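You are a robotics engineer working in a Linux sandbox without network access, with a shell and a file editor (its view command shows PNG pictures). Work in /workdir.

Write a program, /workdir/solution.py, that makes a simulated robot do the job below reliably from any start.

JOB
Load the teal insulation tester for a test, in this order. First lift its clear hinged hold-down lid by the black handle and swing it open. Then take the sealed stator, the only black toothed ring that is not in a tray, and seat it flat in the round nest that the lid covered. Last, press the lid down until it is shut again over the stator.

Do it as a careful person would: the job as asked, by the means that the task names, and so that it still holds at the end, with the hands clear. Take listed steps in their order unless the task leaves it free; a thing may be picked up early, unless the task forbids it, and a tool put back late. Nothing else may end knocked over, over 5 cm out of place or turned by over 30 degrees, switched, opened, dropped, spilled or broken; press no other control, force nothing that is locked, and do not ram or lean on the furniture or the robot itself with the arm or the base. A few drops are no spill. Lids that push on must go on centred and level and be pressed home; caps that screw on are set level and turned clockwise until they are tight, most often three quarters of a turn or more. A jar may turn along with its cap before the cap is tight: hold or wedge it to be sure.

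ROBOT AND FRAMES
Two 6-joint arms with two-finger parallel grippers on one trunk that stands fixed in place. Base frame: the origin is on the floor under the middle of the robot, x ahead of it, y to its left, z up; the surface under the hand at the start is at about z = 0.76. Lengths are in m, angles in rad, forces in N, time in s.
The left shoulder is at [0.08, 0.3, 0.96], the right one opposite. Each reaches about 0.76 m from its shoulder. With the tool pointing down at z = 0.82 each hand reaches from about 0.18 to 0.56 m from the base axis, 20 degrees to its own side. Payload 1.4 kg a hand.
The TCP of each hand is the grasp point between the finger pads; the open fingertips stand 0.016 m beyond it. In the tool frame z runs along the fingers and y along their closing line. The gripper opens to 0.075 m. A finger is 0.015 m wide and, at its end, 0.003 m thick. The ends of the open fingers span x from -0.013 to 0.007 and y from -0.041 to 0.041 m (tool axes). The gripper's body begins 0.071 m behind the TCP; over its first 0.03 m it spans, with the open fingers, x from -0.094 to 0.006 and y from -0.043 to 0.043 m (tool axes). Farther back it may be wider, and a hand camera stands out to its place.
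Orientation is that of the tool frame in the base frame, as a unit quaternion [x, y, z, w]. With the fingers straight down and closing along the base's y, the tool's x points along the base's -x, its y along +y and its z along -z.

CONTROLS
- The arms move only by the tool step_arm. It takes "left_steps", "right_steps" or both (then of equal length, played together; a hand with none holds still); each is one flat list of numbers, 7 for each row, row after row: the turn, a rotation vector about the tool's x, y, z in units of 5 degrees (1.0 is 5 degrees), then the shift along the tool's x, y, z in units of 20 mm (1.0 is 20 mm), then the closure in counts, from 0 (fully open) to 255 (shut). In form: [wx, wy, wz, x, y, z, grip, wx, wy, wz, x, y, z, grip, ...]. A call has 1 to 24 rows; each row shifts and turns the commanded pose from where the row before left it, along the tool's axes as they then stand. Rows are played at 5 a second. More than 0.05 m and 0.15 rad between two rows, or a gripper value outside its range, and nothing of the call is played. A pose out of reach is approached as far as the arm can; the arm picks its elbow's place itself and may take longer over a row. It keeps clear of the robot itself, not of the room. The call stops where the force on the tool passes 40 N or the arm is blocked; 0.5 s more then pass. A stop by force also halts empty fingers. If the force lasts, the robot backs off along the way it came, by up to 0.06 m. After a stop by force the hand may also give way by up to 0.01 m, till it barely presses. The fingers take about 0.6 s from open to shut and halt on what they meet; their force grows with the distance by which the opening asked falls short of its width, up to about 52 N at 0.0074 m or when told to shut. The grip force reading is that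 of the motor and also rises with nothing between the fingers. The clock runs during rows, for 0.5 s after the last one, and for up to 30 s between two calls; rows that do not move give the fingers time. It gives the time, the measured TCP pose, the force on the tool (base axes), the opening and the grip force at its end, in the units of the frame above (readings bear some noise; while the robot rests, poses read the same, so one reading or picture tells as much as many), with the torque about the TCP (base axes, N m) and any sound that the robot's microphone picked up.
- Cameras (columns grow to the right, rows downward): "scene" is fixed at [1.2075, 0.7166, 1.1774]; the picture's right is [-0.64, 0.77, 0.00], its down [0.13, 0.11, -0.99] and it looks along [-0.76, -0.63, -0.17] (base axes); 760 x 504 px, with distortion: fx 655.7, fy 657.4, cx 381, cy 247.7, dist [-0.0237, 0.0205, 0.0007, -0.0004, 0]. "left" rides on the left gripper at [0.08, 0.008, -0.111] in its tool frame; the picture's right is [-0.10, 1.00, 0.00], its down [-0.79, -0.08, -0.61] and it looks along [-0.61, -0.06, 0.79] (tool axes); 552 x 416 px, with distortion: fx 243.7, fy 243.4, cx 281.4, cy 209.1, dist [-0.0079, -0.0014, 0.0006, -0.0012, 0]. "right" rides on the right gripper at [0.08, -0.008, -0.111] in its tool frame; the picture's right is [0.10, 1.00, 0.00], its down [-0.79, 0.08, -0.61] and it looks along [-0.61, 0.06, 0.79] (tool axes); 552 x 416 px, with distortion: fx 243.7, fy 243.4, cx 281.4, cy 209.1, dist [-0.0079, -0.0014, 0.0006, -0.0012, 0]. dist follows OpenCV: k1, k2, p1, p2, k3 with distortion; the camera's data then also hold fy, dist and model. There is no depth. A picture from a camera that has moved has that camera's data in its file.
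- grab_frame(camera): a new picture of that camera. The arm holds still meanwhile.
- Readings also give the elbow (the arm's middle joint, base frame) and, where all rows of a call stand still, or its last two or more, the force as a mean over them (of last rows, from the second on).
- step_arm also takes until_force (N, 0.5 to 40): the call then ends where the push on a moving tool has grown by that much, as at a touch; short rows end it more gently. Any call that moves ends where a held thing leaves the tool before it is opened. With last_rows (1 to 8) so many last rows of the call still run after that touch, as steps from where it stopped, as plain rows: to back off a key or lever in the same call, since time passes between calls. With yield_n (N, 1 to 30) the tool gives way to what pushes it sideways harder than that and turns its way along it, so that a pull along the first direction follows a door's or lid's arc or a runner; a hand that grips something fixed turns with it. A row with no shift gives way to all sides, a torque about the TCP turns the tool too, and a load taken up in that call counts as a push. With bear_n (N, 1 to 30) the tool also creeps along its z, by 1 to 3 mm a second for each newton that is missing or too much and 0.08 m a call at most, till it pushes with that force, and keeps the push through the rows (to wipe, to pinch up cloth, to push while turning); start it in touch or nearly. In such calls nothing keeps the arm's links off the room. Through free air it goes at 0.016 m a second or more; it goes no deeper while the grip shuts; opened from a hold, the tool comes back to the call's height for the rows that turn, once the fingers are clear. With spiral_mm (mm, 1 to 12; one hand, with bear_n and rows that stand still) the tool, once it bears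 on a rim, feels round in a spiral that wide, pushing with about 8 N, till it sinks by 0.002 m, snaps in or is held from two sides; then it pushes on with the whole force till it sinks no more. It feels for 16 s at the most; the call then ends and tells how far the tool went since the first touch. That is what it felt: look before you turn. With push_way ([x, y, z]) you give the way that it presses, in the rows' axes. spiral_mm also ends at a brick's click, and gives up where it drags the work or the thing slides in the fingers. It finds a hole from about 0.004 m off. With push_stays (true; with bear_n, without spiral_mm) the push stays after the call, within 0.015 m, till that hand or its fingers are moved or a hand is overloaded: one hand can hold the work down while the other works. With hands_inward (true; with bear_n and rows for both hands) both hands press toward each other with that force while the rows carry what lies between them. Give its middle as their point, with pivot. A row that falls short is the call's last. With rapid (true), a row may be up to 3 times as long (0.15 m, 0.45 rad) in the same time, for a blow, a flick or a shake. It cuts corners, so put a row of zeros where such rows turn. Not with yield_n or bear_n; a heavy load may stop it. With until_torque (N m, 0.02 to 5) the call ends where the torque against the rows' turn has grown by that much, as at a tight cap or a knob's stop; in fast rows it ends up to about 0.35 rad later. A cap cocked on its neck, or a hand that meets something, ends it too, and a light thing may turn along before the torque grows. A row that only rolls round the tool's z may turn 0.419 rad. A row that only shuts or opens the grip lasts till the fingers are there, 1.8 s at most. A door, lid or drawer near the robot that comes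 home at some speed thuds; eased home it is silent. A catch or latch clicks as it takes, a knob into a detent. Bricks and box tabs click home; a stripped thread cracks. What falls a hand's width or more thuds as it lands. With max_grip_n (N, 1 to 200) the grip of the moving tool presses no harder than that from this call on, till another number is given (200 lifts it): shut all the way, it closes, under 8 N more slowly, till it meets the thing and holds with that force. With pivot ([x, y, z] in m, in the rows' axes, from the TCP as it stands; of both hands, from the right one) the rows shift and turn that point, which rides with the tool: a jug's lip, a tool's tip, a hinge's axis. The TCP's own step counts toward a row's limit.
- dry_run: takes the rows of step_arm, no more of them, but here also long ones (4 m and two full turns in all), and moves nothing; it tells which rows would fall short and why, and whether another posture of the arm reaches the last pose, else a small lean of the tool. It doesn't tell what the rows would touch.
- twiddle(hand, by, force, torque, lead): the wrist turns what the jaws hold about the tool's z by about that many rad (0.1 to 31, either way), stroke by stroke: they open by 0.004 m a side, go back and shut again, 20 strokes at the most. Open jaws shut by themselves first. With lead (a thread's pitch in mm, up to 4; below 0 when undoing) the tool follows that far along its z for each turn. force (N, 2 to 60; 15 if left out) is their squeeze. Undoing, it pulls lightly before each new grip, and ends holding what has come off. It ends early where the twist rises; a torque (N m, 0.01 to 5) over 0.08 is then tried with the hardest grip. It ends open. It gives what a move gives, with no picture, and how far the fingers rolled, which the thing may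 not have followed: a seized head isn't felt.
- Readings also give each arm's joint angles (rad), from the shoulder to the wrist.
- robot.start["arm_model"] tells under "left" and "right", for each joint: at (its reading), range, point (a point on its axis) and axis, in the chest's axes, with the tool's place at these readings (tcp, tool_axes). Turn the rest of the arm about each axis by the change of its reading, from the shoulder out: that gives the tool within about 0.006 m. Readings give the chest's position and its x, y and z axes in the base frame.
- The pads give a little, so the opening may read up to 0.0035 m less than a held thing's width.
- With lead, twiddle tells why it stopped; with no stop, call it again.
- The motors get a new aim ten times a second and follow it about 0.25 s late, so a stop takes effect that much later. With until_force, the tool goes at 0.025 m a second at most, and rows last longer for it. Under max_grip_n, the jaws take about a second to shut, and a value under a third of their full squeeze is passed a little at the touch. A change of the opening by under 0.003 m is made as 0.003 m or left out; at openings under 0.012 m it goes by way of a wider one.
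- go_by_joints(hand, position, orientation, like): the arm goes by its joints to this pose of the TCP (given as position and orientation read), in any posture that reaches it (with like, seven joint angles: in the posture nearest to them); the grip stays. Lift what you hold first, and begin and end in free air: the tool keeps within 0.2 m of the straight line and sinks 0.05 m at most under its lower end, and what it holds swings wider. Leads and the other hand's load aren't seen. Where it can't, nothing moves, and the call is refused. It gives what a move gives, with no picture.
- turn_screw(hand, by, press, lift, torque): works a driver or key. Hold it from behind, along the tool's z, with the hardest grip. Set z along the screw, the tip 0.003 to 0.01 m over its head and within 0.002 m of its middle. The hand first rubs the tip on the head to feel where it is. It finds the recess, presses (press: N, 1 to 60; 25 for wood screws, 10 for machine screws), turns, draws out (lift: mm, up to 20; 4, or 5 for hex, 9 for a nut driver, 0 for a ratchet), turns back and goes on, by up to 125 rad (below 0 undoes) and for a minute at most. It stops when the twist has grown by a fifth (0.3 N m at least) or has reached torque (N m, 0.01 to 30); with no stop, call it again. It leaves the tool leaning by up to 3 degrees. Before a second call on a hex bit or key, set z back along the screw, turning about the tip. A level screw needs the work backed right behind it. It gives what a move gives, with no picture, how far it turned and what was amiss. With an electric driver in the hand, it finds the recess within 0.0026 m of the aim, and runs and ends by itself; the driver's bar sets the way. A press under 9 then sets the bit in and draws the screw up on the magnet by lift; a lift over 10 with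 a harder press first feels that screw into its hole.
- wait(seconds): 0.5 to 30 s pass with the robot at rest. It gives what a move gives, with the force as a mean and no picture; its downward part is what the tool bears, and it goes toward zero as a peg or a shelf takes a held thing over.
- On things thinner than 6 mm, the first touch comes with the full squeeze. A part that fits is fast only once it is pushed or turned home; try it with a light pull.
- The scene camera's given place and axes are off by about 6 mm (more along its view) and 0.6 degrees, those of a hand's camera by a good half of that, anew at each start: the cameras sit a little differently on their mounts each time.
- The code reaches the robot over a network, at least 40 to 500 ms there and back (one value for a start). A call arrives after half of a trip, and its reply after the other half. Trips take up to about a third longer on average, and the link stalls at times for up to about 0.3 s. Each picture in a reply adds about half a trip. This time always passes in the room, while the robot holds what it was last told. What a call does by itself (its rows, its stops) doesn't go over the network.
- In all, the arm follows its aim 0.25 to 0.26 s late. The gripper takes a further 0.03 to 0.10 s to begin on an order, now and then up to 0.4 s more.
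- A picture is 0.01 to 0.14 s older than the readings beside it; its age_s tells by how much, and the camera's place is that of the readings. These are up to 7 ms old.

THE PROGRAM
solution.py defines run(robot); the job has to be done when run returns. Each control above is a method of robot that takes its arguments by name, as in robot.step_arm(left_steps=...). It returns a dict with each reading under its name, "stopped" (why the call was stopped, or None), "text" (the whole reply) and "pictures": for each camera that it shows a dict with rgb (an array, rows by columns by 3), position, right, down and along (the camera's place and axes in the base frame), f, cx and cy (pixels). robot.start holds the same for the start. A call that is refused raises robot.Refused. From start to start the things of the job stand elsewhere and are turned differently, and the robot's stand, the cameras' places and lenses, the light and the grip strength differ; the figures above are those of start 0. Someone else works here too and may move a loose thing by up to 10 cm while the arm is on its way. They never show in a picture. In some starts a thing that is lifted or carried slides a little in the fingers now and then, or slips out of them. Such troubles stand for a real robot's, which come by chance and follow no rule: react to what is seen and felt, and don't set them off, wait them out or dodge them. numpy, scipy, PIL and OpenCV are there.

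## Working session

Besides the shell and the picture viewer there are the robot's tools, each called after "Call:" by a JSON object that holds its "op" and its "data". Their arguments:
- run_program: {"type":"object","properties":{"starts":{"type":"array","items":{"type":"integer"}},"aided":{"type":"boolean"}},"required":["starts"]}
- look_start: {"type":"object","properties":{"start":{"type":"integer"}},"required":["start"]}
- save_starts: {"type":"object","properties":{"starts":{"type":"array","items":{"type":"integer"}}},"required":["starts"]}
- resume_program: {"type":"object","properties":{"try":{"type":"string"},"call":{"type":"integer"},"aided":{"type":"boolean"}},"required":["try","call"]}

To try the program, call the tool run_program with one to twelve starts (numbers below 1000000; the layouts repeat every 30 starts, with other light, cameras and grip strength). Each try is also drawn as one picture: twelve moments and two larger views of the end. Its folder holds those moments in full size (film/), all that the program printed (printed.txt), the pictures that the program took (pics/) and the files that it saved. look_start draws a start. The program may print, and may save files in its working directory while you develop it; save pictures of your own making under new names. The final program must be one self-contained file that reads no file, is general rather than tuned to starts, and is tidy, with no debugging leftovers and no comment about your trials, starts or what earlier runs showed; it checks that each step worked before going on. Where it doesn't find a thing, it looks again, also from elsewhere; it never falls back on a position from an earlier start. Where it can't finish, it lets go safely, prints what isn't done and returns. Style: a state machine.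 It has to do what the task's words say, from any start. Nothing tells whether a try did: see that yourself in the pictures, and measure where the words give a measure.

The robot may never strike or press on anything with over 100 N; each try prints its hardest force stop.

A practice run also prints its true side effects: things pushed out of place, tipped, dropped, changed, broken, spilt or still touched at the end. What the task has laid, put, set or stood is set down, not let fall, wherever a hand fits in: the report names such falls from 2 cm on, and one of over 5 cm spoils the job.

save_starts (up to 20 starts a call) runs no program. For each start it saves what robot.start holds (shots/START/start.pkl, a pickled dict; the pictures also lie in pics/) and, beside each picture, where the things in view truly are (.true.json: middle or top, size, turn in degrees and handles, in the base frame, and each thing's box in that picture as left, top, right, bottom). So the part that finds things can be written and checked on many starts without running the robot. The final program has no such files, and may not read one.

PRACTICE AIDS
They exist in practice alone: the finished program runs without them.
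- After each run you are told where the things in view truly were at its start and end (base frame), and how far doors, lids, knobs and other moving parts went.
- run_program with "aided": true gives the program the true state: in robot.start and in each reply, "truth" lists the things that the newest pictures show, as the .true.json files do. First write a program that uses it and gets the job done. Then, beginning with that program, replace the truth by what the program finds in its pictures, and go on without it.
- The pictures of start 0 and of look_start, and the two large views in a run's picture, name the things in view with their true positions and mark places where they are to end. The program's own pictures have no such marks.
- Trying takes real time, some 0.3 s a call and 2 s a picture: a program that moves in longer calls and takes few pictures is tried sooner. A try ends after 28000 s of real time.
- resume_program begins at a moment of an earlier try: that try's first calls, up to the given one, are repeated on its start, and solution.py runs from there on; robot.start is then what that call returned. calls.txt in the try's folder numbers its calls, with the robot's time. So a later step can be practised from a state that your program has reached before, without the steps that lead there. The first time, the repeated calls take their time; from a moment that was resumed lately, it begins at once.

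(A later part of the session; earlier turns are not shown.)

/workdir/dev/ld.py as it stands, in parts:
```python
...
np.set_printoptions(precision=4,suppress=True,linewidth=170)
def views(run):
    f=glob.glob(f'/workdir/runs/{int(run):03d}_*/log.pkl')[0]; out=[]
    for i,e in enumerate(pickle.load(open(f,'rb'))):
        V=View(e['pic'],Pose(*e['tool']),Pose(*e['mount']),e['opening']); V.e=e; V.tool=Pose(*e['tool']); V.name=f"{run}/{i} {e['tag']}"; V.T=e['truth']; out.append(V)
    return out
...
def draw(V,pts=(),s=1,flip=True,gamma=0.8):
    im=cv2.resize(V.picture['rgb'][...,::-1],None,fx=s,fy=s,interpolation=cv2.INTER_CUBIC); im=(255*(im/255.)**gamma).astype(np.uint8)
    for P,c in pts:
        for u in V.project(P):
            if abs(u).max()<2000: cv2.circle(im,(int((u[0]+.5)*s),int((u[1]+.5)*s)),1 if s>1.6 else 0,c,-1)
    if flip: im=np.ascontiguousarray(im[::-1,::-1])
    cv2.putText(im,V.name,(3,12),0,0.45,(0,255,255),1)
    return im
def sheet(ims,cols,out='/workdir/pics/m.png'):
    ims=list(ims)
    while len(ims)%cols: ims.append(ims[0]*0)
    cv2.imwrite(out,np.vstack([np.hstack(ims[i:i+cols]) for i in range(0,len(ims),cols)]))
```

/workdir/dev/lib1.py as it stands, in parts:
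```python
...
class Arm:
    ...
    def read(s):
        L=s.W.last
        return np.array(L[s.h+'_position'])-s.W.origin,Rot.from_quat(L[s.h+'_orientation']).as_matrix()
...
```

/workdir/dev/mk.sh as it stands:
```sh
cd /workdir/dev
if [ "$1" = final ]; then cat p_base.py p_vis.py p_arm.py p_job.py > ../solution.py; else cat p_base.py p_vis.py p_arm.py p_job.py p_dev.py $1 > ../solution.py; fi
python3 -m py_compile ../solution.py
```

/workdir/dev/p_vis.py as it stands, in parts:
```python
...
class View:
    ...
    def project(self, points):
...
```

```bash
cd /workdir/runs; sed -n 70,200p 010_start8/printed.txt | cut -c1-190
```

```text
== FIND_STATOR
find_stator:908  opening 0.075 -> 0.0749 0.2 pos [-149.9   35.   960.7] 
find_stator:910  l t66 k0.0 pos [-238.2  -58.6  961.5] err [1.9 2.2 1.5] [-0.2 -0.2  0.5] lead [-1.9 -2.2 -1.5] w 0.0749 0.0 F [-3  6 -2] 
   look#5 find_stator:911  LID 95.0 ST [-241. -245.  760.] yaw 11.0 tilt 0
      fit tester [59 20 36 15 35] [0.98 1.   0.72 0.68 0.97] [ -0.6  -5.1 809.9] tilt 0.1 yaw 359.4
      sight True error [ 9.6  7.3 -6.3] [0.9 1.7 0. ]
      fit stator [25  1 10] [0.34 0.03 0.22] [ 124.8 -121.6  811.1] tilt 3.4 yaw 8.7
      fit stator [33  5  7] [0.46 0.16 0.15] [ 240.5 -217.5  757.4] tilt 0.7 yaw 30.6
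      fit stator [15  1 19] [0.2  0.03 0.4 ] [ 202.  -142.8  764.7] tilt 4.0 yaw 42.7
      fit stator [11 15 11] [0.26 0.47 0.28] [-157.9 -463.   761.3] tilt 1.5 yaw 15.8
      fit stator [51 30 41] [0.84 0.94 0.91] [-241.  -247.5  757.6] tilt 1.5 yaw 10.9
== GRASP_STATOR
grasp_stator:922 opening 0.045 -> 0.0448 0.1 pos [-237.3  -57.3  962.8] 
grasp_stator:923 l t72 k0.0 pos [-218.6 -209.9  908.6] err [2.2 3.  1.8] [0.2 0.2 1. ] lead [-2.2 -3.  -1.8] w 0.0448 0.1 F [-3 10 -2] 
grasp_stator:924 l t73 k0.0 pos [-216.  -218.5  845.4] err [ 4.1 -1.8  7.8] [-0.5 -0.2  0.6] lead [-4.1  1.8 -7.8] w 0.0448 0.0 F [0 0 1] 
   look#6 follow_stato:786  LID 95.0 ST [-241. -245.  760.] yaw 11.0 tilt 0
      fit stator [42 26 28] [0.58 0.81 0.7 ] [-245.4 -251.2  763.1] tilt 0.6 yaw 11.6
grasp_stator:926 l t74 k1 pos [-223.  -224.5  825.2] err [ 0.7  0.4 -0.4] [-0.1 -0.3 -0.3] lead [-4.8  1.4 -7.4] w 0.0448 0.0 F [ 2 -3  0] 
grasp_stator:927 l t75 k1 pos [-225.5 -226.3  808.2] err [-2.7  3.5 -6.5] [ 0.8  0.4 -0.4] lead [-2.1 -2.1 -1. ] w 0.0448 0.1 F [-4  9  1] 
   look#7 follow_stato:786  LID 95.0 ST [-241. -245.  760.] yaw 11.0 tilt 0
      fit stator [34 25 20] [0.52 0.83 0.48] [-245.8 -250.   763.9] tilt 0.8 yaw 11.8
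grasp_stator:929 l t76 k1 pos [-222.8 -234.9  813.5] err [-0.1 -2.7  4. ] [-0.9 -0.3 -0.2] lead [-1.9  0.6 -5. ] w 0.0448 0.1 F [ 1 -1  1] 
grasp_stator:929 l t77 k1 pos [-222.7 -233.1  810.5] err [-0.  -0.9  1. ] [-0.2 -0.   0.1] lead [-1.9  1.4 -6.1] w 0.0448 0.1 F [-1  2  1] 
grasp_stator:931 l t78 k1 pos [-222.9 -232.5  801.1] err [-0.7  2.  -2.8] [ 0.6  0.3 -0. ] lead [-1.2 -0.6 -3.2] w 0.0448 0.1 F [-3  8  2] 
grasp_stator:931 l t78 k1 pos [-221.3 -236.6  799.8] err [0.5 0.3 1.4] [-0.1  0.  -0. ] lead [-1.6 -0.9 -4.6] w 0.0448 0.1 F [-2  3  2] 
grasp_stator:931 l t79 k1 pos [-221.1 -238.3  791.6] err [ 0.2  0.9 -1.3] [0.2 0.2 0. ] lead [-1.9 -1.8 -3.3] w 0.0448 0.1 F [0 1 2] 
grasp_stator:932 l t80 k1 pos [-221.7 -240.5  788.2] err [-0.8  0.6 -0.1] [ 0.3  0.3 -0.2] lead [-1.1 -2.4 -3.2] w 0.0448 0.2 F [-2  5  2] 
   look#8 follow_stato:786  LID 95.0 ST [-241. -245.  760.] yaw 11.0 tilt 0
      fit stator [29 13 24] [0.51 0.59 0.57] [-245.8 -251.3  764.3] tilt 0.4 yaw 12.1
grasp_stator:937 opening 0 -> 0.0296 58.5 pos [-221.7 -241.2  788. ] 
grasp_stator:939 l t82 k1 pos [-221.8 -239.9  789.3] err [ -0.1   0.6 -10.9] [0.4 0.1 0.3] lead [-1.  -2.3  7.9] w 0.0296 57.9 F [ 1  0 -3] 
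grasp_stator:939 l t83 k1 pos [-224.6 -231.8  791.2] err [ -2.9   8.7 -17. ] [ 2.9  0.8 -0.1] lead [  1.9 -11.   24.9] w 0.0296 57.9 F [ 0  0 -5] 
grasp_stator:939 l t84 k1 pos [-221.8 -237.4  811.8] err [-0.1  3.1 -4.4] [ 1.   0.1 -0.1] lead [  2.  -14.1  29.3] w 0.0296 58.0 F [ 0  0 -5] 
   look#9 see_held:795  LID 95.0 ST [-242. -244.  782.] yaw 15.0 tilt 1
      fit stator [31  5 20] [0.53 0.29 0.5 ] [-245.6 -250.1  786.6] tilt 1.7 yaw 15.2
      fit stator [24  4 11] [0.39 0.25 0.26] [-246.2 -241.7  789.6] tilt 9.8 yaw 12.6
      fit stator [17  8 15] [0.33 0.47 0.42] [-243.7 -249.2  788.8] tilt 4.8 yaw 16.3
      fit stator [16 10 13] [0.25 0.53 0.31] [-247.5 -240.4  786.9] tilt 20.5 yaw 13.6
      fit stator [15  2 10] [0.3  0.13 0.28] [-242.9 -251.2  791.3] tilt 15.7 yaw 16.0
GRASP_STATOR: the stator doesn't sit in the fingers
lower:817        l t86 k1 pos [-221.3 -240.7  811.4] err [ 0.5 -4.   5.9] [-0.6 -0.3 -0.2] lead [  1.5 -10.1  23.5] w 0.0293 58.3 F [-1  2 -2] 
lower:817        l t87 k1 pos [-221.8 -237.4  805.6] err [-0.  -0.7  6. ] [-0.7 -0.4 -0. ] lead [ 1.5 -9.4 17.4] w 0.0293 57.9 F [ 2 -6 -2] 
lower:817        l t88 k1 pos [-221.2 -238.1  804.4] err [ 0.6 -1.4 10.8] [-0.8 -0.4 -0.1] lead [ 0.9 -8.   6.7] w 0.0293 57.2 F [ 0  1 -1] 
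lower:817        l t90 k1 pos [-221.9 -237.3  788.4] err [-0.1 -0.6  0.7] [-0.2  0.1  0.2] lead [ 1.  -7.3  6. ] w 0.0293 57.9 F [-2  2  1] 
lower:817        l t90 k1 pos [-220.4 -240.8  788.7] err [ 1.4 -4.1  6.9] [-1.2 -0.3  0.2] lead [-0.4 -3.2 -1. ] w 0.0293 57.9 F [-1  0  1] 
lower:818        l t91 k1 pos [-220.3 -240.6  788.2] err [ 1.5 -3.9  6.4] [-1.  -0.2  0.1] lead [-1.9  0.7 -7.4] w 0.0293 57.8 F [-6 10  4] 
lower:818        l t92 k1 pos [-220.5 -240.8  788.3] err [ 1.3 -4.1  6.5] [-1.  -0.2 -0.1] lead [ -3.2   4.8 -14. ] w 0.0293 57.8 F [ 0 -2  6] 
let_go:823       opening 0.04 -> 0.0403 0.0 pos [-221.3 -241.4  789.1] 
let_go:824       l t96 k0.0 pos [-224.4 -222.9  829.2] err [ 0.3 -1.6 -5.5] [0.4 0.1 0.1] lead [-0.3  1.6  5.5] w 0.0403 0.1 F [ 3 -9 -1] 
withdraw:736     l t97 k0.0 pos [-224.4 -222.   828. ] err [ 0.   0.9 -1.2] [0.2 0.1 0. ] lead [ 0.  -0.9  1.2] w 0.0403 0.1 F [-2  4 -1] 
withdraw:740     l t98 k0.0 pos [-225.9 -201.9  879.1] err [ 2.5 -3.5 -3.9] [ 0.  -0.1  0.2] lead [-2.5  3.5  3.9] w 0.0403 0.0 F [ 2 -6 -2] 
withdraw:741     l t99 k0.0 pos [-225.6 -200.2  910. ] err [  0.3   1.7 -10. ] [0.8 0.3 0.1] lead [-0.3 -1.7 10. ] w 0.0403 0.0 F [-1  0 -4] 
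== FIND_STATOR
find_stator:908  opening 0.075 -> 0.0749 0.0 pos [-225.4 -200.3  910.5] 
find_stator:910  l t102 k0.0 pos [-238.8  -64.2  957. ] err [ 1.3 -3.4 -3. ] [ 0.   0.2 -0.3] lead [-1.3  3.4  3. ] w 0.0749 0.0 F [ 2 -5  2] 
   look#10 find_stator:911  LID 95.0 ST [-242. -246.  760.] yaw 15.0 tilt 0
      fit tester [44 18 35 17 36] [0.98 0.9  0.74 0.52 1.  ] [  0.4   2.9 813.7] tilt 0.1 yaw 0.6
      sight True error [ 8.5  6.9 -8. ] [ 0.8  1.7 -0.5]
      fit stator [32  4  1] [0.4  0.12 0.02] [ 143.6 -124.1  808.4] tilt 2.4 yaw 4.3
      fit stator [27  0  5] [0.36 0.   0.1 ] [ 154.1 -165.1  806.6] tilt 1.9 yaw 35.7
      fit stator [29  0  5] [0.38 0.   0.1 ] [ 253.5 -221.3  754. ] tilt 1.8 yaw 34.9
      fit stator [12  0 15] [0.16 0.   0.31] [ 207.1 -141.1  764.4] tilt 5.0 yaw 44.2
      fit stator [18 16 10] [0.25 0.5  0.2 ] [-151.9 -459.4  759.7] tilt 3.3 yaw 0.9
find_stator:910  l t104 k0.0 pos [-252.    86.1  960.8] err [ 2.8 -2.2  0.8] [-0.1 -0.2  0. ] lead [-2.8  2.2 -0.8] w 0.0749 0.0 F [ 2 -3  2] 
   look#11 find_stator:911  LID 95.0 ST [-242. -246.  760.] yaw 15.0 tilt 0
      fit tester [23 18 71  7 12] [0.85 0.9  0.85 0.58 1.  ] [  1.3   3.3 809. ] tilt 0.6 yaw 359.9
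      sight True error [ 7.1  4.7 -5.8] [ 0.2  1.7 -0.4]
      fit stator [20  0  1] [0.48 0.   0.04] [ 255.9 -260.2  756. ] tilt 0.9 yaw 24.6
      fit stator [8 1 5] [0.4  0.03 0.14] [ 140.8 -192.   811.6] tilt 1.1 yaw 39.9
      fit stator [21 19 15] [0.38 0.59 0.31] [-263.7 -501.6  758.2] tilt 1.3 yaw 32.0
      fit stator [44 26 46] [0.9  0.81 0.92] [-241.  -247.6  758.6] tilt 1.7 yaw 15.1
      fit stator [21  9 14] [0.38 0.28 0.29] [-262.2 -534.1  759. ] tilt 4.2 yaw 30.6
== GRASP_STATOR
park:724         l t108 k0.0 pos [-134.7  305.7  974.3] err [-0.2  0.3 -0.8] [ 0.1 -0.1 -0.4] lead [ 0.2 -0.3  0.8] w 0.0749 0.0 F [-4 -1 -1] 
inspections:746  r t112 k0.0 pos [-152.1  -38.1  963.7] err [-2.1 -3.1 -1.3] [-0.2  0.5 -0.2] lead [2.1 3.1 1.3] w 0.0749 0.0 F [-2 -5  0] 
inspections:747  opening 0.075 -> 0.0749 0.1 pos [-152.1  -38.   963.7] 
   look#12 inspections:748  LID 95.0 ST [-242. -246.  760.] yaw 15.0 tilt 0
      fit tester [51 19 41 70 35] [0.85 0.95 0.87 0.67 0.97] [ -9.9   3.1 806.2] tilt 2.9 yaw 3.1
      sight True error [ 4.8 -2.5  1.2] [ 2.7 -1.1 -3.1]
grasp_stator:922 opening 0.045 -> 0.0448 0.0 pos [-146.9  -39.5  964.9] 
grasp_stator:923 r t116 k0.0 pos [-216.4 -261.8  939.5] err [ 83.7 259.4  32.7] [ 0.5 -6.7  8.5] lead [ -83.7 -259.4  -32.7] w 0.0448 0.0 F [2 0 2] 
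grasp_stator:924 r t117 k0.0 pos [-205.2 -260.2  872.9] err [ 91.  261.8  35.3] [ 0.5 -6.8  8.3] lead [ -91.  -261.8  -35.3] w 0.0448 0.1 F [-1  1  3] 
   look#13 follow_stato:786  LID 95.0 ST [-242. -246.  760.] yaw 15.0 tilt 0
      fit stator [0 0 0] [0. 0. 0.] [-283.7 -521.6  758.2] tilt 0.0 yaw 0.0
GRASP_STATOR: the stator isn't where it was seen
withdraw:736     r t122 k0.0 pos [-161.7    8.5  918. ] err [ 43.5 268.7  45.1] [ 0.8 -6.2  8.5] lead [ -43.5 -268.7  -45.1] w 0.0448 0.1 F [-2 -7 -1] 
withdraw:740     r t126 k0.0 pos [-196.2  232.3 1006.6] err [  0.4 229.1  40.1] [ 1.6 -5.8  7.3] lead [  -0.4 -229.1  -40.1] w 0.0448 0.0 F [1 2 1] 
withdraw:741     r t127 k0.0 pos [-196.5  234.3 1005. ] err [-0.3  2.  -1.6] [0.1 0.  0.1] lead [ 0.3 -2.   1.6] w 0.0448 0.0 F [-1 -4  1] 
== FIND_STATOR
park:724         r t132 k0.0 pos [-157.2 -471.3  976.4] err [-1.8  1.9  1.9] [-1.  -0.4 -0.2] lead [ 1.8 -1.9 -1.9] w 0.0448 0.1 F [-6  3 -4] 
find_stator:908  opening 0.075 -> 0.0749 0.0 pos [-133.9  306.   975. ] 
find_stator:910  l t136 k0.0 pos [-237.7  -58.9  961. ] err [2.4 1.9 1. ] [-0.5 -0.3  0.5] lead [-2.4 -1.9 -1. ] w 0.0749 0.0 F [-3  5 -3] 
   look#14 find_stator:911  LID 95.0 ST [-242. -246.  760.] yaw 15.0 tilt 0
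      fit tester [60 19 37 17 35] [1.   0.95 0.76 0.89 0.97] [ -1.9  -5.3 812.1] tilt 0.7 yaw 359.8
      sight True error [ 9.3  7.3 -6.5] [ 0.9  1.8 -0.2]
      fit stator [23  7  0] [0.32 0.22 0.  ] [ 153.8 -129.5  808.2] tilt 1.8 yaw 10.2
      fit stator [30  1  1] [0.38 0.03 0.02] [ 243.4 -217.   756.6] tilt 0.5 yaw 40.4
      fit stator [13  4 13] [0.2  0.12 0.27] [ 211.8 -137.6  761.4] tilt 4.2 yaw 15.3
      fit stator [12 17  9] [0.28 0.53 0.22] [-158.6 -463.2  761. ] tilt 1.5 yaw 14.7
      fit stator [47 30 34] [0.78 0.94 0.74] [-241.8 -248.6  756.9] tilt 1.3 yaw 14.9
== GRASP_STATOR
grasp_stator:922 opening 0.045 -> 0.0448 0.0 pos [-235.8  -56.4  960.8] 
grasp_stator:923 l t140 k0.0 pos [-220.9 -208.3  908.2] err [3.3 4.2 2.2] [0.4 0.  0.7] lead [-3.3 -4.2 -2.2] w 0.0448 0.0 F [-4 10 -2] 
grasp_stator:924 l t141 k0.0 pos [-219.3 -216.7  844.6] err [ 4.  -0.5  7.8] [-0.2 -0.3  0.6] lead [-4.   0.5 -7.8] w 0.0448 0.1 F [ 0 -1  3] 
   look#15 follow_stato:786  LID 95.0 ST [-242. -246.  760.] yaw 15.0 tilt 0
      fit stator [43 28 35] [0.63 0.88 0.88] [-246.7 -252.2  763.1] tilt 0.6 yaw 15.6
grasp_stator:926 l t143 k1 pos [-226.8 -224.9  824.5] err [ 0.  -0.4 -1.2] [-0.2 -0.3 -0.3] lead [-4.   0.9 -6.6] w 0.0448 0.0 F [ 2 -2  1] 
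grasp_stator:927 l t143 k1 pos [-226.9 -226.4  810. ] err [-1.3  2.9 -4.7] [ 0.7  0.2 -0.3] lead [-2.7 -2.  -1.9] w 0.0448 0.0 F [-2  6  1] 
   look#16 follow_stato:786  LID 95.0 ST [-242. -246.  760.] yaw 15.0 tilt 0
      fit stator [31 20 29] [0.46 0.62 0.69] [-246.5 -252.2  763.5] tilt 0.2 yaw 16.1
grasp_stator:929 l t144 k1 pos [-226.  -232.9  811.9] err [-0.7 -0.7  2.8] [-0.5  0.5 -0.1] lead [-2.  -1.3 -4.7] w 0.0448 0.1 F [1 1 0] 
grasp_stator:931 l t145 k1 pos [-225.5 -233.1  801.6] err [-0.9  1.4 -2. ] [0.3 0.3 0.2] lead [-1.  -2.7 -2.7] w 0.0448 0.0 F [-1  4  1] 
grasp_stator:931 l t146 k1 pos [-223.6 -237.4  799. ] err [ 0.3 -0.5  0.9] [0.2 0.1 0.2] lead [-1.3 -2.2 -3.6] w 0.0448 0.1 F [-3  5  0] 
grasp_stator:931 l t147 k1 pos [-223.1 -240.   793.3] err [ 0.1 -0.8  0.6] [-0.2 -0.3 -0. ] lead [-1.4 -1.4 -4.2] w 0.0448 0.0 F [-1  5  2] 
grasp_stator:932 l t148 k1 pos [-222.8 -240.8  786.9] err [-0.2  0.4 -1.2] [ 0.2 -0.1  0.1] lead [-1.3 -1.8 -3.1] w 0.0448 0.2 F [-2  8  1] 
   look#17 follow_stato:786  LID 95.0 ST [-242. -246.  760.] yaw 15.0 tilt 0
      fit stator [31 12 21] [0.53 0.6  0.5 ] [-247.1 -251.   764.7] tilt 0.5 yaw 16.1
grasp_stator:937 opening 0 -> 0.0304 57.8 pos [-222.6 -240.8  786.6] 
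grasp_stator:939 l t150 k1 pos [-223.6 -239.2  787.9] err [ -0.8   1.6 -11. ] [ 0.7  0.2 -0.1] lead [-0.7 -3.4  8.2] w 0.0304 57.7 F [ 3 -7 -4] 
grasp_stator:939 l t152 k1 pos [-225.9 -231.6  789.3] err [ -3.1   9.2 -17.6] [ 2.6  1.  -0.1] lead [  2.4 -12.6  25.8] w 0.0304 57.9 F [-1  1 -5] 
grasp_stator:939 l t153 k1 pos [-223.3 -238.5  811.4] err [-0.5  2.3 -3.5] [ 0.6  0.2 -0. ] lead [  2.9 -14.9  29.3] w 0.0304 58.0 F [ 2 -5 -5] 
   look#18 see_held:795  LID 95.0 ST [-241. -246.  783.] yaw 18.0 tilt 0
      fit stator [21  8 21] [0.38 0.53 0.5 ] [-246.4 -248.9  789.4] tilt 2.3 yaw 17.0
      fit stator [19  8 10] [0.3  0.4  0.24] [-247.4 -243.8  788.9] tilt 11.4 yaw 15.9
      fit stator [15  8  9] [0.28 0.57 0.24] [-243.9 -252.   791. ] tilt 10.8 yaw 18.3
      fit stator [17  9  7] [0.27 0.47 0.18] [-247.9 -241.1  790. ] tilt 22.3 yaw 17.2
      fit stator [16  7  5] [0.28 0.5  0.12] [-244.  -252.9  790.9] tilt 11.2 yaw 17.9
GRASP_STATOR: the stator doesn't sit in the fingers
lower:817        l t154 k1 pos [-221.7 -241.7  811.6] err [ 1.7 -3.6  5.4] [-0.4 -0.   0.1] lead [  1.2 -11.3  23.9] w 0.0304 57.9 F [ 3 -7 -4] 
lower:817        l t155 k1 pos [-223.4 -238.5  804.7] err [ 0.  -0.4  3.7] [-0.3 -0.3 -0. ] lead [  1.2 -11.   20.2] w 0.0304 58.3 F [ 2 -5 -3] 
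lower:817        l t156 k1 pos [-223.2 -239.   803.5] err [ 0.2 -0.9  7.7] [-0.6 -0.4 -0. ] lead [  0.9 -10.1  12.5] w 0.0304 58.1 F [-1  3 -1] 
```

```bash
cd /workdir/runs; grep -n -E "right_steps" 010_start8/calls.txt | head -12 | cut -c1-400; sed -n 1,5p 010_start8/calls.txt | cut -c1-300
```

```text
1 2.1 s step_arm
2 2.9 s step_arm
3 4.3 s step_arm
4 6.2 s step_arm
5 6.3 s grab_frame
```

```bash
cd /workdir/runs; sed -n 200,345p 010_start8/printed.txt | grep -v "fit stator \[[0-9 ]*\] \[0\.[0-3]" | cut -c1-170 | sed -n 20,125p
```

```text
find_stator:910  l t173 k0.0 pos [-251.9   84.6  961.5] err [ 2.9 -3.7  1.5] [-0.  -0.1  0.3] lead [-2.9  3.7 -1.5] w 0.0749 0.1 F [ 2 -3  3] 
   look#20 find_stator:911  LID 95.0 ST [-241. -247.  760.] yaw 19.0 tilt 0
      fit tester [25 19 66  8 12] [0.93 0.95 0.79 0.67 1.  ] [  1.1   3.1 807.8] tilt 0.7 yaw 359.9
      sight True error [ 7.3  5.3 -5.3] [ 0.1  1.7 -0.4]
      fit stator [21  0  0] [0.49 0.   0.  ] [ 238.7 -245.   763. ] tilt 0.3 yaw 25.0
      fit stator [20  0  2] [0.65 0.   0.07] [ 147.6 -169.1  811.6] tilt 0.2 yaw 25.1
      fit stator [28 13 15] [0.41 0.41 0.29] [-265.5 -494.8  760.5] tilt 2.8 yaw 31.1
      fit stator [44 29 45] [0.8  0.91 0.9 ] [-240.4 -248.7  759.1] tilt 1.6 yaw 18.1
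== GRASP_STATOR
park:724         l t177 k0.0 pos [-134.9  305.1  975. ] err [-0.4 -0.3 -0.1] [ 0.3 -0.1 -0.2] lead [0.4 0.3 0.1] w 0.0749 0.1 F [-4  0 -3] 
inspections:746  r t180 k0.0 pos [-153.   -36.8  961.5] err [-3.  -1.8 -3.5] [-0.9  0.5 -0.1] lead [3.  1.8 3.5] w 0.0448 0.1 F [-2 -7 -2] 
inspections:747  opening 0.075 -> 0.0749 0.1 pos [-152.8  -36.7  961.7] 
   look#21 inspections:748  LID 95.0 ST [-241. -247.  760.] yaw 19.0 tilt 0
      fit tester [52 18 44 73 31] [0.87 0.9  0.81 0.7  0.86] [  0.2   0.3 812.5] tilt 0.0 yaw 0.1
      sight True error [ 4.6 -2.6  0.7] [ 2.7 -1.1 -3.2]
grasp_stator:922 opening 0.045 -> 0.0448 0.1 pos [-152.9  -36.7  961.2] 
grasp_stator:923 r t185 k0.0 pos [-217.  -255.4  942.2] err [ 81.9 257.6  31.6] [-1.  -8.1 10.5] lead [ -81.9 -257.6  -31.6] w 0.0448 0.0 F [1 1 3] 
grasp_stator:924 r t186 k0.0 pos [-206.9 -256.2  873. ] err [ 88.5 257.7  31.8] [-1.1 -7.7 10.7] lead [ -88.5 -257.7  -31.8] w 0.0448 0.0 F [-2  0  2] 
   look#22 follow_stato:786  LID 95.0 ST [-241. -247.  760.] yaw 19.0 tilt 0
      fit stator [0 0 0] [0. 0. 0.] [-285.5 -514.8  760.5] tilt 0.0 yaw 0.0
GRASP_STATOR: the stator isn't where it was seen
withdraw:736     r t191 k0.0 pos [-175.7   12.   907.1] err [ 31.2 268.2  34.1] [-0.6 -7.  11. ] lead [ -31.2 -268.2  -34.1] w 0.0448 0.0 F [-1 -4  0] 
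withdraw:740     r t195 k0.0 pos [-230.6  241.2  979.5] err [-19.9 233.   23.8] [-1.5 -6.1  9.5] lead [  19.9 -233.   -23.8] w 0.0448 0.2 F [0 0 2] 
withdraw:741     r t196 k0.0 pos [-229.5  242.6  982.8] err [1.1 1.4 3.3] [ 0.7 -0.5 -0.3] lead [-1.1 -1.4 -3.3] w 0.0448 0.1 F [ 0 -5  1] 
== FIND_STATOR
park:724         r t201 k0.0 pos [-154.2 -464.2  963.6] err [  1.2   9.  -10.9] [ 0.3 -0.4  0.2] lead [-1.2 -9.  10.9] w 0.0448 0.1 F [-4  2 -2] 
find_stator:908  opening 0.075 -> 0.0749 0.1 pos [-133.4  306.6  975.8] 
find_stator:910  l t205 k0.0 pos [-238.6  -59.6  960.9] err [1.5 1.1 0.9] [-0.  -0.2  0.6] lead [-1.5 -1.1 -0.9] w 0.0749 0.2 F [-2  4 -2] 
   look#23 find_stator:911  LID 95.0 ST [-241. -247.  760.] yaw 19.0 tilt 0
      fit tester [58 18 37 16 35] [0.97 0.9  0.76 0.84 0.97] [ -1.8  -4.7 812.5] tilt 0.7 yaw 359.8
      sight True error [ 9.2  7.2 -6.6] [ 0.8  1.7 -0.2]
      fit stator [33  0  6] [0.49 0.   0.12] [ 255.3 -224.7  750.8] tilt 2.3 yaw 30.6
      fit stator [52 30 39] [0.81 0.94 0.85] [-241.  -249.4  757.5] tilt 1.6 yaw 18.2
== GRASP_STATOR
grasp_stator:922 opening 0.045 -> 0.0448 0.2 pos [-236.9  -58.2  958.7] 
grasp_stator:923 l t209 k0.0 pos [-221.4 -209.6  909.7] err [3.8 3.  3. ] [ 0.2 -0.1  0.7] lead [-3.8 -3.  -3. ] w 0.0448 0.1 F [ 1 -2  1] 
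grasp_stator:924 l t210 k0.0 pos [-220.4 -216.5  844.3] err [ 3.6 -0.3  6.8] [-0.4 -0.3  0.5] lead [-3.6  0.3 -6.8] w 0.0448 0.1 F [ 1 -1  2] 
   look#24 follow_stato:786  LID 95.0 ST [-241. -247.  760.] yaw 19.0 tilt 0
      fit stator [50 22 34] [0.68 0.69 0.85] [-245.7 -253.1  763.4] tilt 1.1 yaw 18.7
grasp_stator:926 l t212 k1 pos [-225.8 -223.9  825.2] err [ 1.2  0.1 -0.5] [ 0.1 -0.4 -0.3] lead [-4.8  0.2 -6.4] w 0.0448 0.0 F [-2  5  2] 
grasp_stator:927 l t212 k1 pos [-227.4 -224.1  808.2] err [-1.8  4.7 -6.5] [ 0.9  0.5 -0.2] lead [-3.  -4.5  0.2] w 0.0448 0.1 F [-2  5  0] 
   look#25 follow_stato:786  LID 95.0 ST [-241. -247.  760.] yaw 19.0 tilt 0
      fit stator [41 20 26] [0.61 0.69 0.62] [-245.7 -252.9  764.1] tilt 0.5 yaw 19.1
grasp_stator:929 l t213 k1 pos [-226.4 -235.5  814. ] err [-1.2 -3.7  4.5] [-0.8 -0.1 -0. ] lead [-1.8 -0.8 -4.3] w 0.0448 0.2 F [-1  6  1] 
grasp_stator:929 l t214 k1 pos [-225.1 -234.6  811.8] err [ 0.1 -2.8  2.3] [-0.6  0.1  0. ] lead [-1.8  1.9 -6.6] w 0.0448 0.0 F [0 2 1] 
grasp_stator:929 l t215 k1 pos [-225.8 -232.8  809.8] err [-0.6 -1.   0.3] [ 0.   0.  -0.2] lead [-1.2  2.9 -6.9] w 0.0448 0.1 F [-1  3  2] 
grasp_stator:931 l t216 k1 pos [-225.6 -230.   799.8] err [-1.2  4.1 -4.2] [1.  0.3 0.1] lead [-0.  -1.2 -2.7] w 0.0448 0.1 F [-1  3  1] 
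grasp_stator:931 l t217 k1 pos [-224.7 -235.2  797.5] err [-1.   1.2 -1. ] [0.3 0.2 0.2] lead [ 1.  -2.4 -1.7] w 0.0448 0.1 F [-3 10  2] 
grasp_stator:931 l t217 k1 pos [-221.1 -240.3  794.7] err [ 1.8 -1.6  1.7] [-0.4 -0.2  0.2] lead [-0.9 -0.9 -3.4] w 0.0448 0.0 F [ 1 -3  0] 
grasp_stator:932 l t218 k1 pos [-221.7 -242.   793.7] err [ 0.6 -1.4  5.3] [-0.6 -0.4 -0. ] lead [-1.5  0.5 -8.6] w 0.0448 0.2 F [-2  6  3] 
grasp_stator:932 l t219 k1 pos [-220.9 -244.6  794. ] err [ 1.4 -4.   5.6] [-0.8 -0.4  0. ] lead [ -2.9   4.4 -14.2] w 0.0448 0.0 F [-1  1  2] 
grasp_stator:932 l t220 k1 pos [-221.3 -244.6  793.9] err [ 1.  -4.   5.5] [-0.9 -0.4 -0.1] lead [ -3.9   8.4 -19.6] w 0.0448 0.1 F [ 1 -2  3] 
grasp_stator:932 l t221 k1 pos [-220.6 -245.   793.2] err [ 1.7 -4.4  4.8] [-1.  -0.5  0. ] lead [ -5.6  12.8 -24.4] w 0.0448 0.0 F [-1  2  4] 
   look#26 follow_stato:786  LID 95.0 ST [-239. -251.  760.] yaw 19.0 tilt 0
      fit stator [37 19 24] [0.6  0.79 0.57] [-244.  -254.2  764. ] tilt 0.8 yaw 19.5
grasp_stator:937 opening 0 -> 0.0258 58.4 pos [-220.4 -246.5  793. ] 
grasp_stator:939 l t224 k1 pos [-220.8 -246.4  794.1] err [ -0.2  -1.4 -11.1] [-0.3  0.2 -0.2] lead [ -5.6  15.7 -13.1] w 0.0258 57.7 F [ 0 -2  0] 
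grasp_stator:939 l t224 k1 pos [-224.1 -235.1  796.8] err [ -3.5   9.9 -16.4] [ 2.6  1.  -0.1] lead [-2.1  5.8  3.3] w 0.0258 57.5 F [ 0 -1 -3] 
grasp_stator:939 l t226 k1 pos [-225.3 -229.2  799.1] err [ -4.7  15.8 -22.1] [ 4.7  1.5 -0.1] lead [  2.6 -10.   25.4] w 0.0258 58.4 F [ 0  0 -5] 
   look#27 see_held:795  LID 95.0 ST [-245. -240.  764.] yaw 30.0 tilt 6
GRASP_STATOR: the stator doesn't sit in the fingers
lower:817        l t227 k1 pos [-225.9 -225.8  796.4] err [0.4 0.7 3.2] [ 0.7 -0.1  0.4] lead [  2.3 -10.7  22.2] w 0.0258 58.9 F [ 3 -6 -4] 
lower:817        l t228 k1 pos [-225.1 -228.3  795.1] err [ 1.2 -1.8  7.9] [-0.8 -0.5  0.1] lead [ 1.1 -8.9 14.3] w 0.0258 58.2 F [ 0 -2 -1] 
lower:818        l t229 k1 pos [-225.6 -228.6  794.8] err [ 0.7 -2.1  7.6] [-1.  -0.4 -0. ] lead [ 0.4 -6.8  6.7] w 0.0258 58.0 F [ 1 -2  0] 
lower:818        l t230 k1 pos [-226.5 -229.   794.2] err [-0.2 -2.5  7. ] [-0.9 -0.5 -0.1] lead [ 0.7 -4.4 -0.2] w 0.0258 57.6 F [0 1 3] 
let_go:823       opening 0.04 -> 0.0399 0.1 pos [-225.2 -230.2  795.4] 
let_go:824       l t232 k0.0 pos [-231.1 -211.   835. ] err [ 1.4 -2.2 -5. ] [0.  0.  0.1] lead [-1.4  2.2  5. ] w 0.0399 0.1 F [ 2 -3 -1] 
withdraw:736     l t233 k0.0 pos [-230.9 -210.8  834.5] err [ 0.2  0.2 -0.5] [0.1 0.  0. ] lead [-0.2 -0.2  0.5] w 0.0399 0.0 F [-3  5  1] 
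withdraw:740     l t235 k0.0 pos [-239.  -187.3  883.3] err [ 0.7 -2.1 -4.8] [0.4 0.2 0.1] lead [-0.7  2.1  4.8] w 0.0399 0.0 F [ 1 -3 -2] 
withdraw:741     l t236 k0.0 pos [-238.9 -186.7  910.9] err [ 0.1  0.6 -9.1] [ 0.8  0.3 -0.1] lead [-0.1 -0.6  9.1] w 0.0399 0.0 F [-1  2 -3] 
== FIND_STATOR
find_stator:908  opening 0.075 -> 0.0749 0.0 pos [-238.5 -186.5  911.6] 
find_stator:910  l t238 k0.0 pos [-241.1  -61.7  953.3] err [-0.9 -0.9 -6.7] [ 0.6  0.5 -0.6] lead [0.9 0.9 6.7] w 0.0749 0.1 F [ 1 -3 -2] 
   look#28 find_stator:911  LID 95.0 ST [-244. -242.  760.] yaw 30.0 tilt 0
      fit tester [46 19 31 16 33] [0.98 0.95 0.69 0.73 0.92] [  0.2   0.9 813.5] tilt 0.1 yaw 0.2
      sight True error [ 8.8  6.9 -8.1] [ 0.9  1.7 -0.4]
      fit stator [34  0  3] [0.42 0.   0.06] [ 150.2 -162.4  805.8] tilt 1.7 yaw 41.1
      fit stator [34  0  6] [0.45 0.   0.12] [ 251.6 -220.2  755.9] tilt 2.2 yaw 35.3
      fit stator [31 20  5] [0.55 0.62 0.12] [-172.2 -461.6  759.8] tilt 4.8 yaw 34.1
== GRASP_STATOR
park:724         l t243 k0.0 pos [-135.1  304.1  974.3] err [-0.6 -1.3 -0.8] [ 0.4 -0.1  0.3] lead [0.6 1.3 0.8] w 0.0749 0.0 F [-5 -2 -4] 
inspections:746  r t246 k0.0 pos [-154.3  -30.3  957.4] err [-4.3  4.7 -7.6] [0.3 0.3 0.2] lead [ 4.3 -4.7  7.6] w 0.0448 0.0 F [-1 -5  0] 
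inspections:747  opening 0.075 -> 0.0749 0.1 pos [-153.6  -29.6  957.9] 
   look#29 inspections:748  LID 95.0 ST [-244. -242.  760.] yaw 30.0 tilt 0
      fit tester [47 19 45 70 35] [0.78 0.95 0.83 0.67 0.97] [  0.2   0.3 812.4] tilt 0.1 yaw 360.0
      sight True error [ 4.7 -2.8  0.7] [ 2.6 -0.9 -3.2]
grasp_stator:922 opening 0.045 -> 0.0448 0.1 pos [-153.5  -29.8  958. ] 
grasp_stator:923 r t252 k0.0 pos [-204.9 -478.8  894.8] err [  1.6   9.3 -12.6] [ 0.7 -0.2  0.5] lead [-1.6 -9.3 12.6] w 0.0448 0.0 F [-2  3 -1] 
grasp_stator:924 r t253 k0.0 pos [-199.  -479.9  830.3] err [ 3.8  8.2 -7.8] [ 0.5 -0.6  0.9] lead [-3.8 -8.2  7.8] w 0.0448 0.1 F [-1 -2  3] 
   look#30 follow_stato:786  LID 95.0 ST [-244. -242.  760.] yaw 30.0 tilt 0
GRASP_STATOR: the stator isn't where it was seen
withdraw:736     r t254 k0.0 pos [-195.6 -473.1  822.5] err [ 3.4  6.8 -7.8] [ 0.3 -0.6  0.3] lead [-3.4 -6.8  7.8] w 0.0448 0.1 F [ 0 -3  2] 
withdraw:740     r t256 k0.0 pos [-218.8 -464.3  862. ] err [  0.4   9.9 -15.7] [1.  0.1 0.1] lead [-0.4 -9.9 15.7] w 0.0448 0.1 F [ 0  2 -3] 
withdraw:741     r t257 k0.0 pos [-219.  -456.7  904.9] err [ -0.2   7.6 -15.1] [1.  0.1 0.1] lead [ 0.2 -7.6 15.1] w 0.0448 0.0 F [-1 -2 -3] 
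== FIND_STATOR
park:724         r t258 k0.0 pos [-155.  -465.6  962.8] err [  0.4   7.6 -11.7] [ 0.6 -0.6  0.5] lead [-0.4 -7.6 11.7] w 0.0448 0.0 F [-6  1 -3] 
find_stator:908  opening 0.075 -> 0.0749 0.0 pos [-134.5  304.2  975. ] 
find_stator:910  l t262 k0.0 pos [-238.7  -60.2  962.3] err [1.5 0.6 2.3] [-0.2 -0.3  0.5] lead [-1.5 -0.6 -2.3] w 0.0749 0.1 F [-3  4 -2] 
   look#31 find_stator:911  LID 95.0 ST [-244. -242.  760.] yaw 30.0 tilt 0
      fit tester [60 18 40 18 36] [1.  0.9 0.8 0.5 1. ] [ -0.5  -2.1 810.4] tilt 0.2 yaw 359.7
      sight True error [ 9.2  7.8 -7.2] [ 0.9  1.6 -0.1]
      fit stator [34  1  5] [0.45 0.03 0.1 ] [ 250.9 -221.1  752.7] tilt 1.4 yaw 35.4
find_stator:910  l t265 k0.0 pos [-252.9   84.3  960.9] err [ 1.9 -4.   0.9] [-0.1 -0.4  0.1] lead [-1.9  4.  -0.9] w 0.0749 0.1 F [ 2 -2  3] 
   look#32 find_stator:911  LID 95.0 ST [-244. -242.  760.] yaw 30.0 tilt 0
      fit tester [25 20 67  9 11] [0.86 1.   0.8  0.75 0.92] [  3.    5.6 810.3] tilt 0.7 yaw 0.2
      sight True error [ 7.   5.1 -5.8] [ 0.2  1.7 -0.4]
```

```bash
cd /workdir/dev; python3 - <<'E'
import re
s=open('ld.py').read()
s=s.replace("def views(run):\n    f=glob.glob(f'/workdir/runs/{int(run):03d}_*/log.pkl')[0]","def views(run,start='*'):\n    f=glob.glob(f'/workdir/runs/{int(run):03d}_start{start}/log.pkl')[0]")
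s=s.replace('V.name=f"{run}/{i} ','V.name=f"{run}s{start}/{i} ')
open('ld.py','w').write(s)
E
cat > a1.py <<'E'
exec(open('ld.py').read())
Vs=views(10,8)
sheet([draw(Vs[i]) for i in (5,10,11,9,26,27)],3)
E
python3 a1.py
```

```text
(no output)
```

View /workdir/pics/m.png

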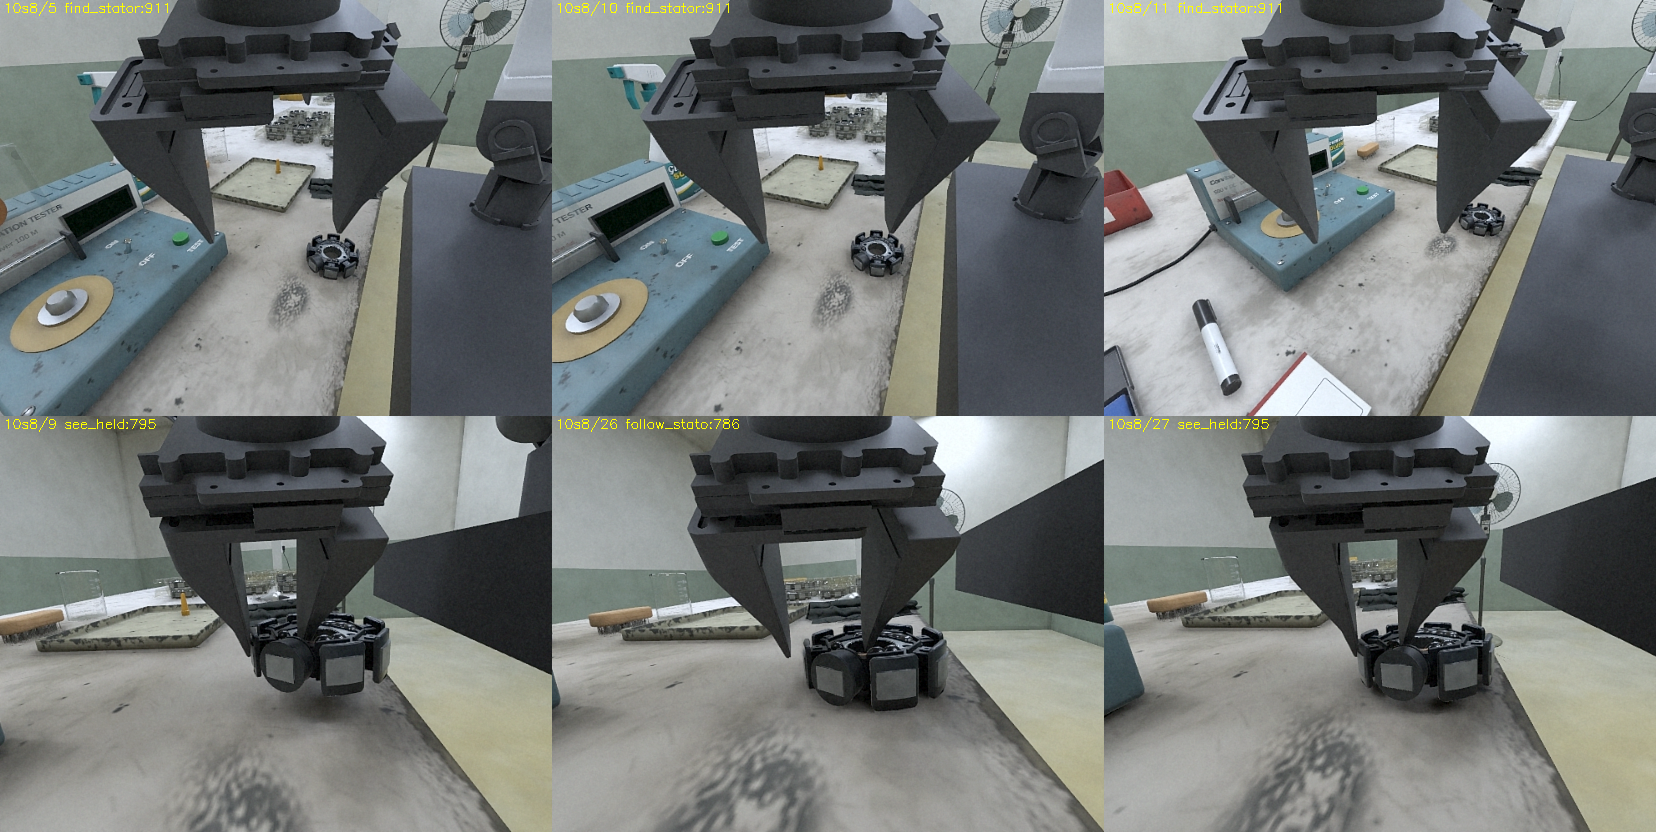

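```bash
cd /workdir/dev; cat > a1.py <<'E'
exec(open('ld.py').read())
Vs=views(10,8)
def crop(V,c,half=75,s=4,pts=()):
    im=draw(V,pts,s,flip=False,gamma=0.6); u=(V.project(c)*s).astype(int); h=half*s
    im=cv2.copyMakeBorder(im,h,h,h,h,0); im=np.ascontiguousarray(im[u[1]:u[1]+2*h,u[0]:u[0]+2*h][::-1,::-1]); cv2.putText(im,V.name,(3,12),0,0.45,(0,255,255),1); return im
sheet([crop(Vs[i],np.array([-0.245,-0.25,z]),85,3) for i,z in ((5,.77),(7,.776),(8,.776),(9,.8),(26,.776),(27,.78))],3)
E
python3 a1.py
```

```text
(no output)
```

View /workdir/pics/m.png

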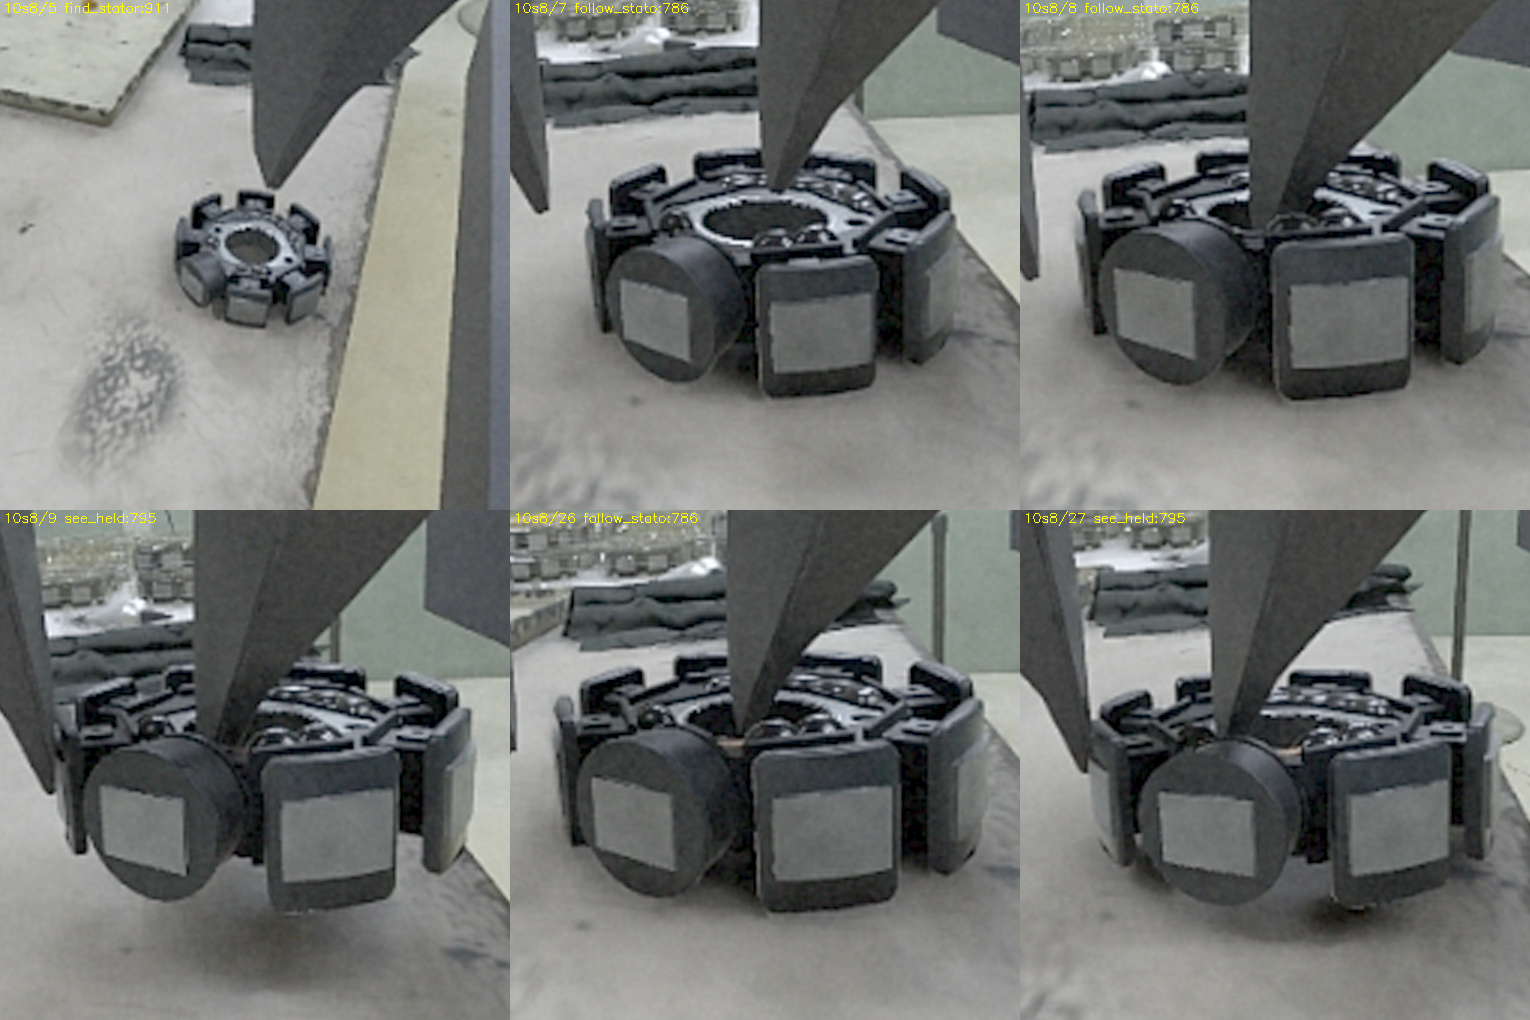

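```bash
cd /workdir/runs; awk '$2>109 && $2<119' 010_start8/calls.txt; cd ../dev; cat > e5.py <<'E'

def run(robot):
    import pickle
    r = robot.start
    print({k: v for k, v in r.items() if k not in ('pictures', 'truth', 'arm_model', 'text')})
    print(r['text'])
E
sh mk.sh e5.py
```

```text
90 111.5 s step_arm
91 112.3 s step_arm
92 112.3 s grab_frame
93 113.5 s step_arm
94 116.0 s step_arm
95 117.2 s step_arm
96 117.3 s grab_frame
```

```bash
cd /workdir; tail -8 solution.py; ls runs
```

```text
    except Exception: traceback.print_exc(file=sys.stdout)
    pickle.dump(LOG, open('log.pkl', 'wb'))

def run(robot):
    import pickle
    r = robot.start
    print({k: v for k, v in r.items() if k not in ('pictures', 'truth', 'arm_model', 'text')})
    print(r['text'])
002_start1
004_start6
005_start28
006_start17
007_start17
008_start17
009_start17
010_start1
010_start19
010_start8
```

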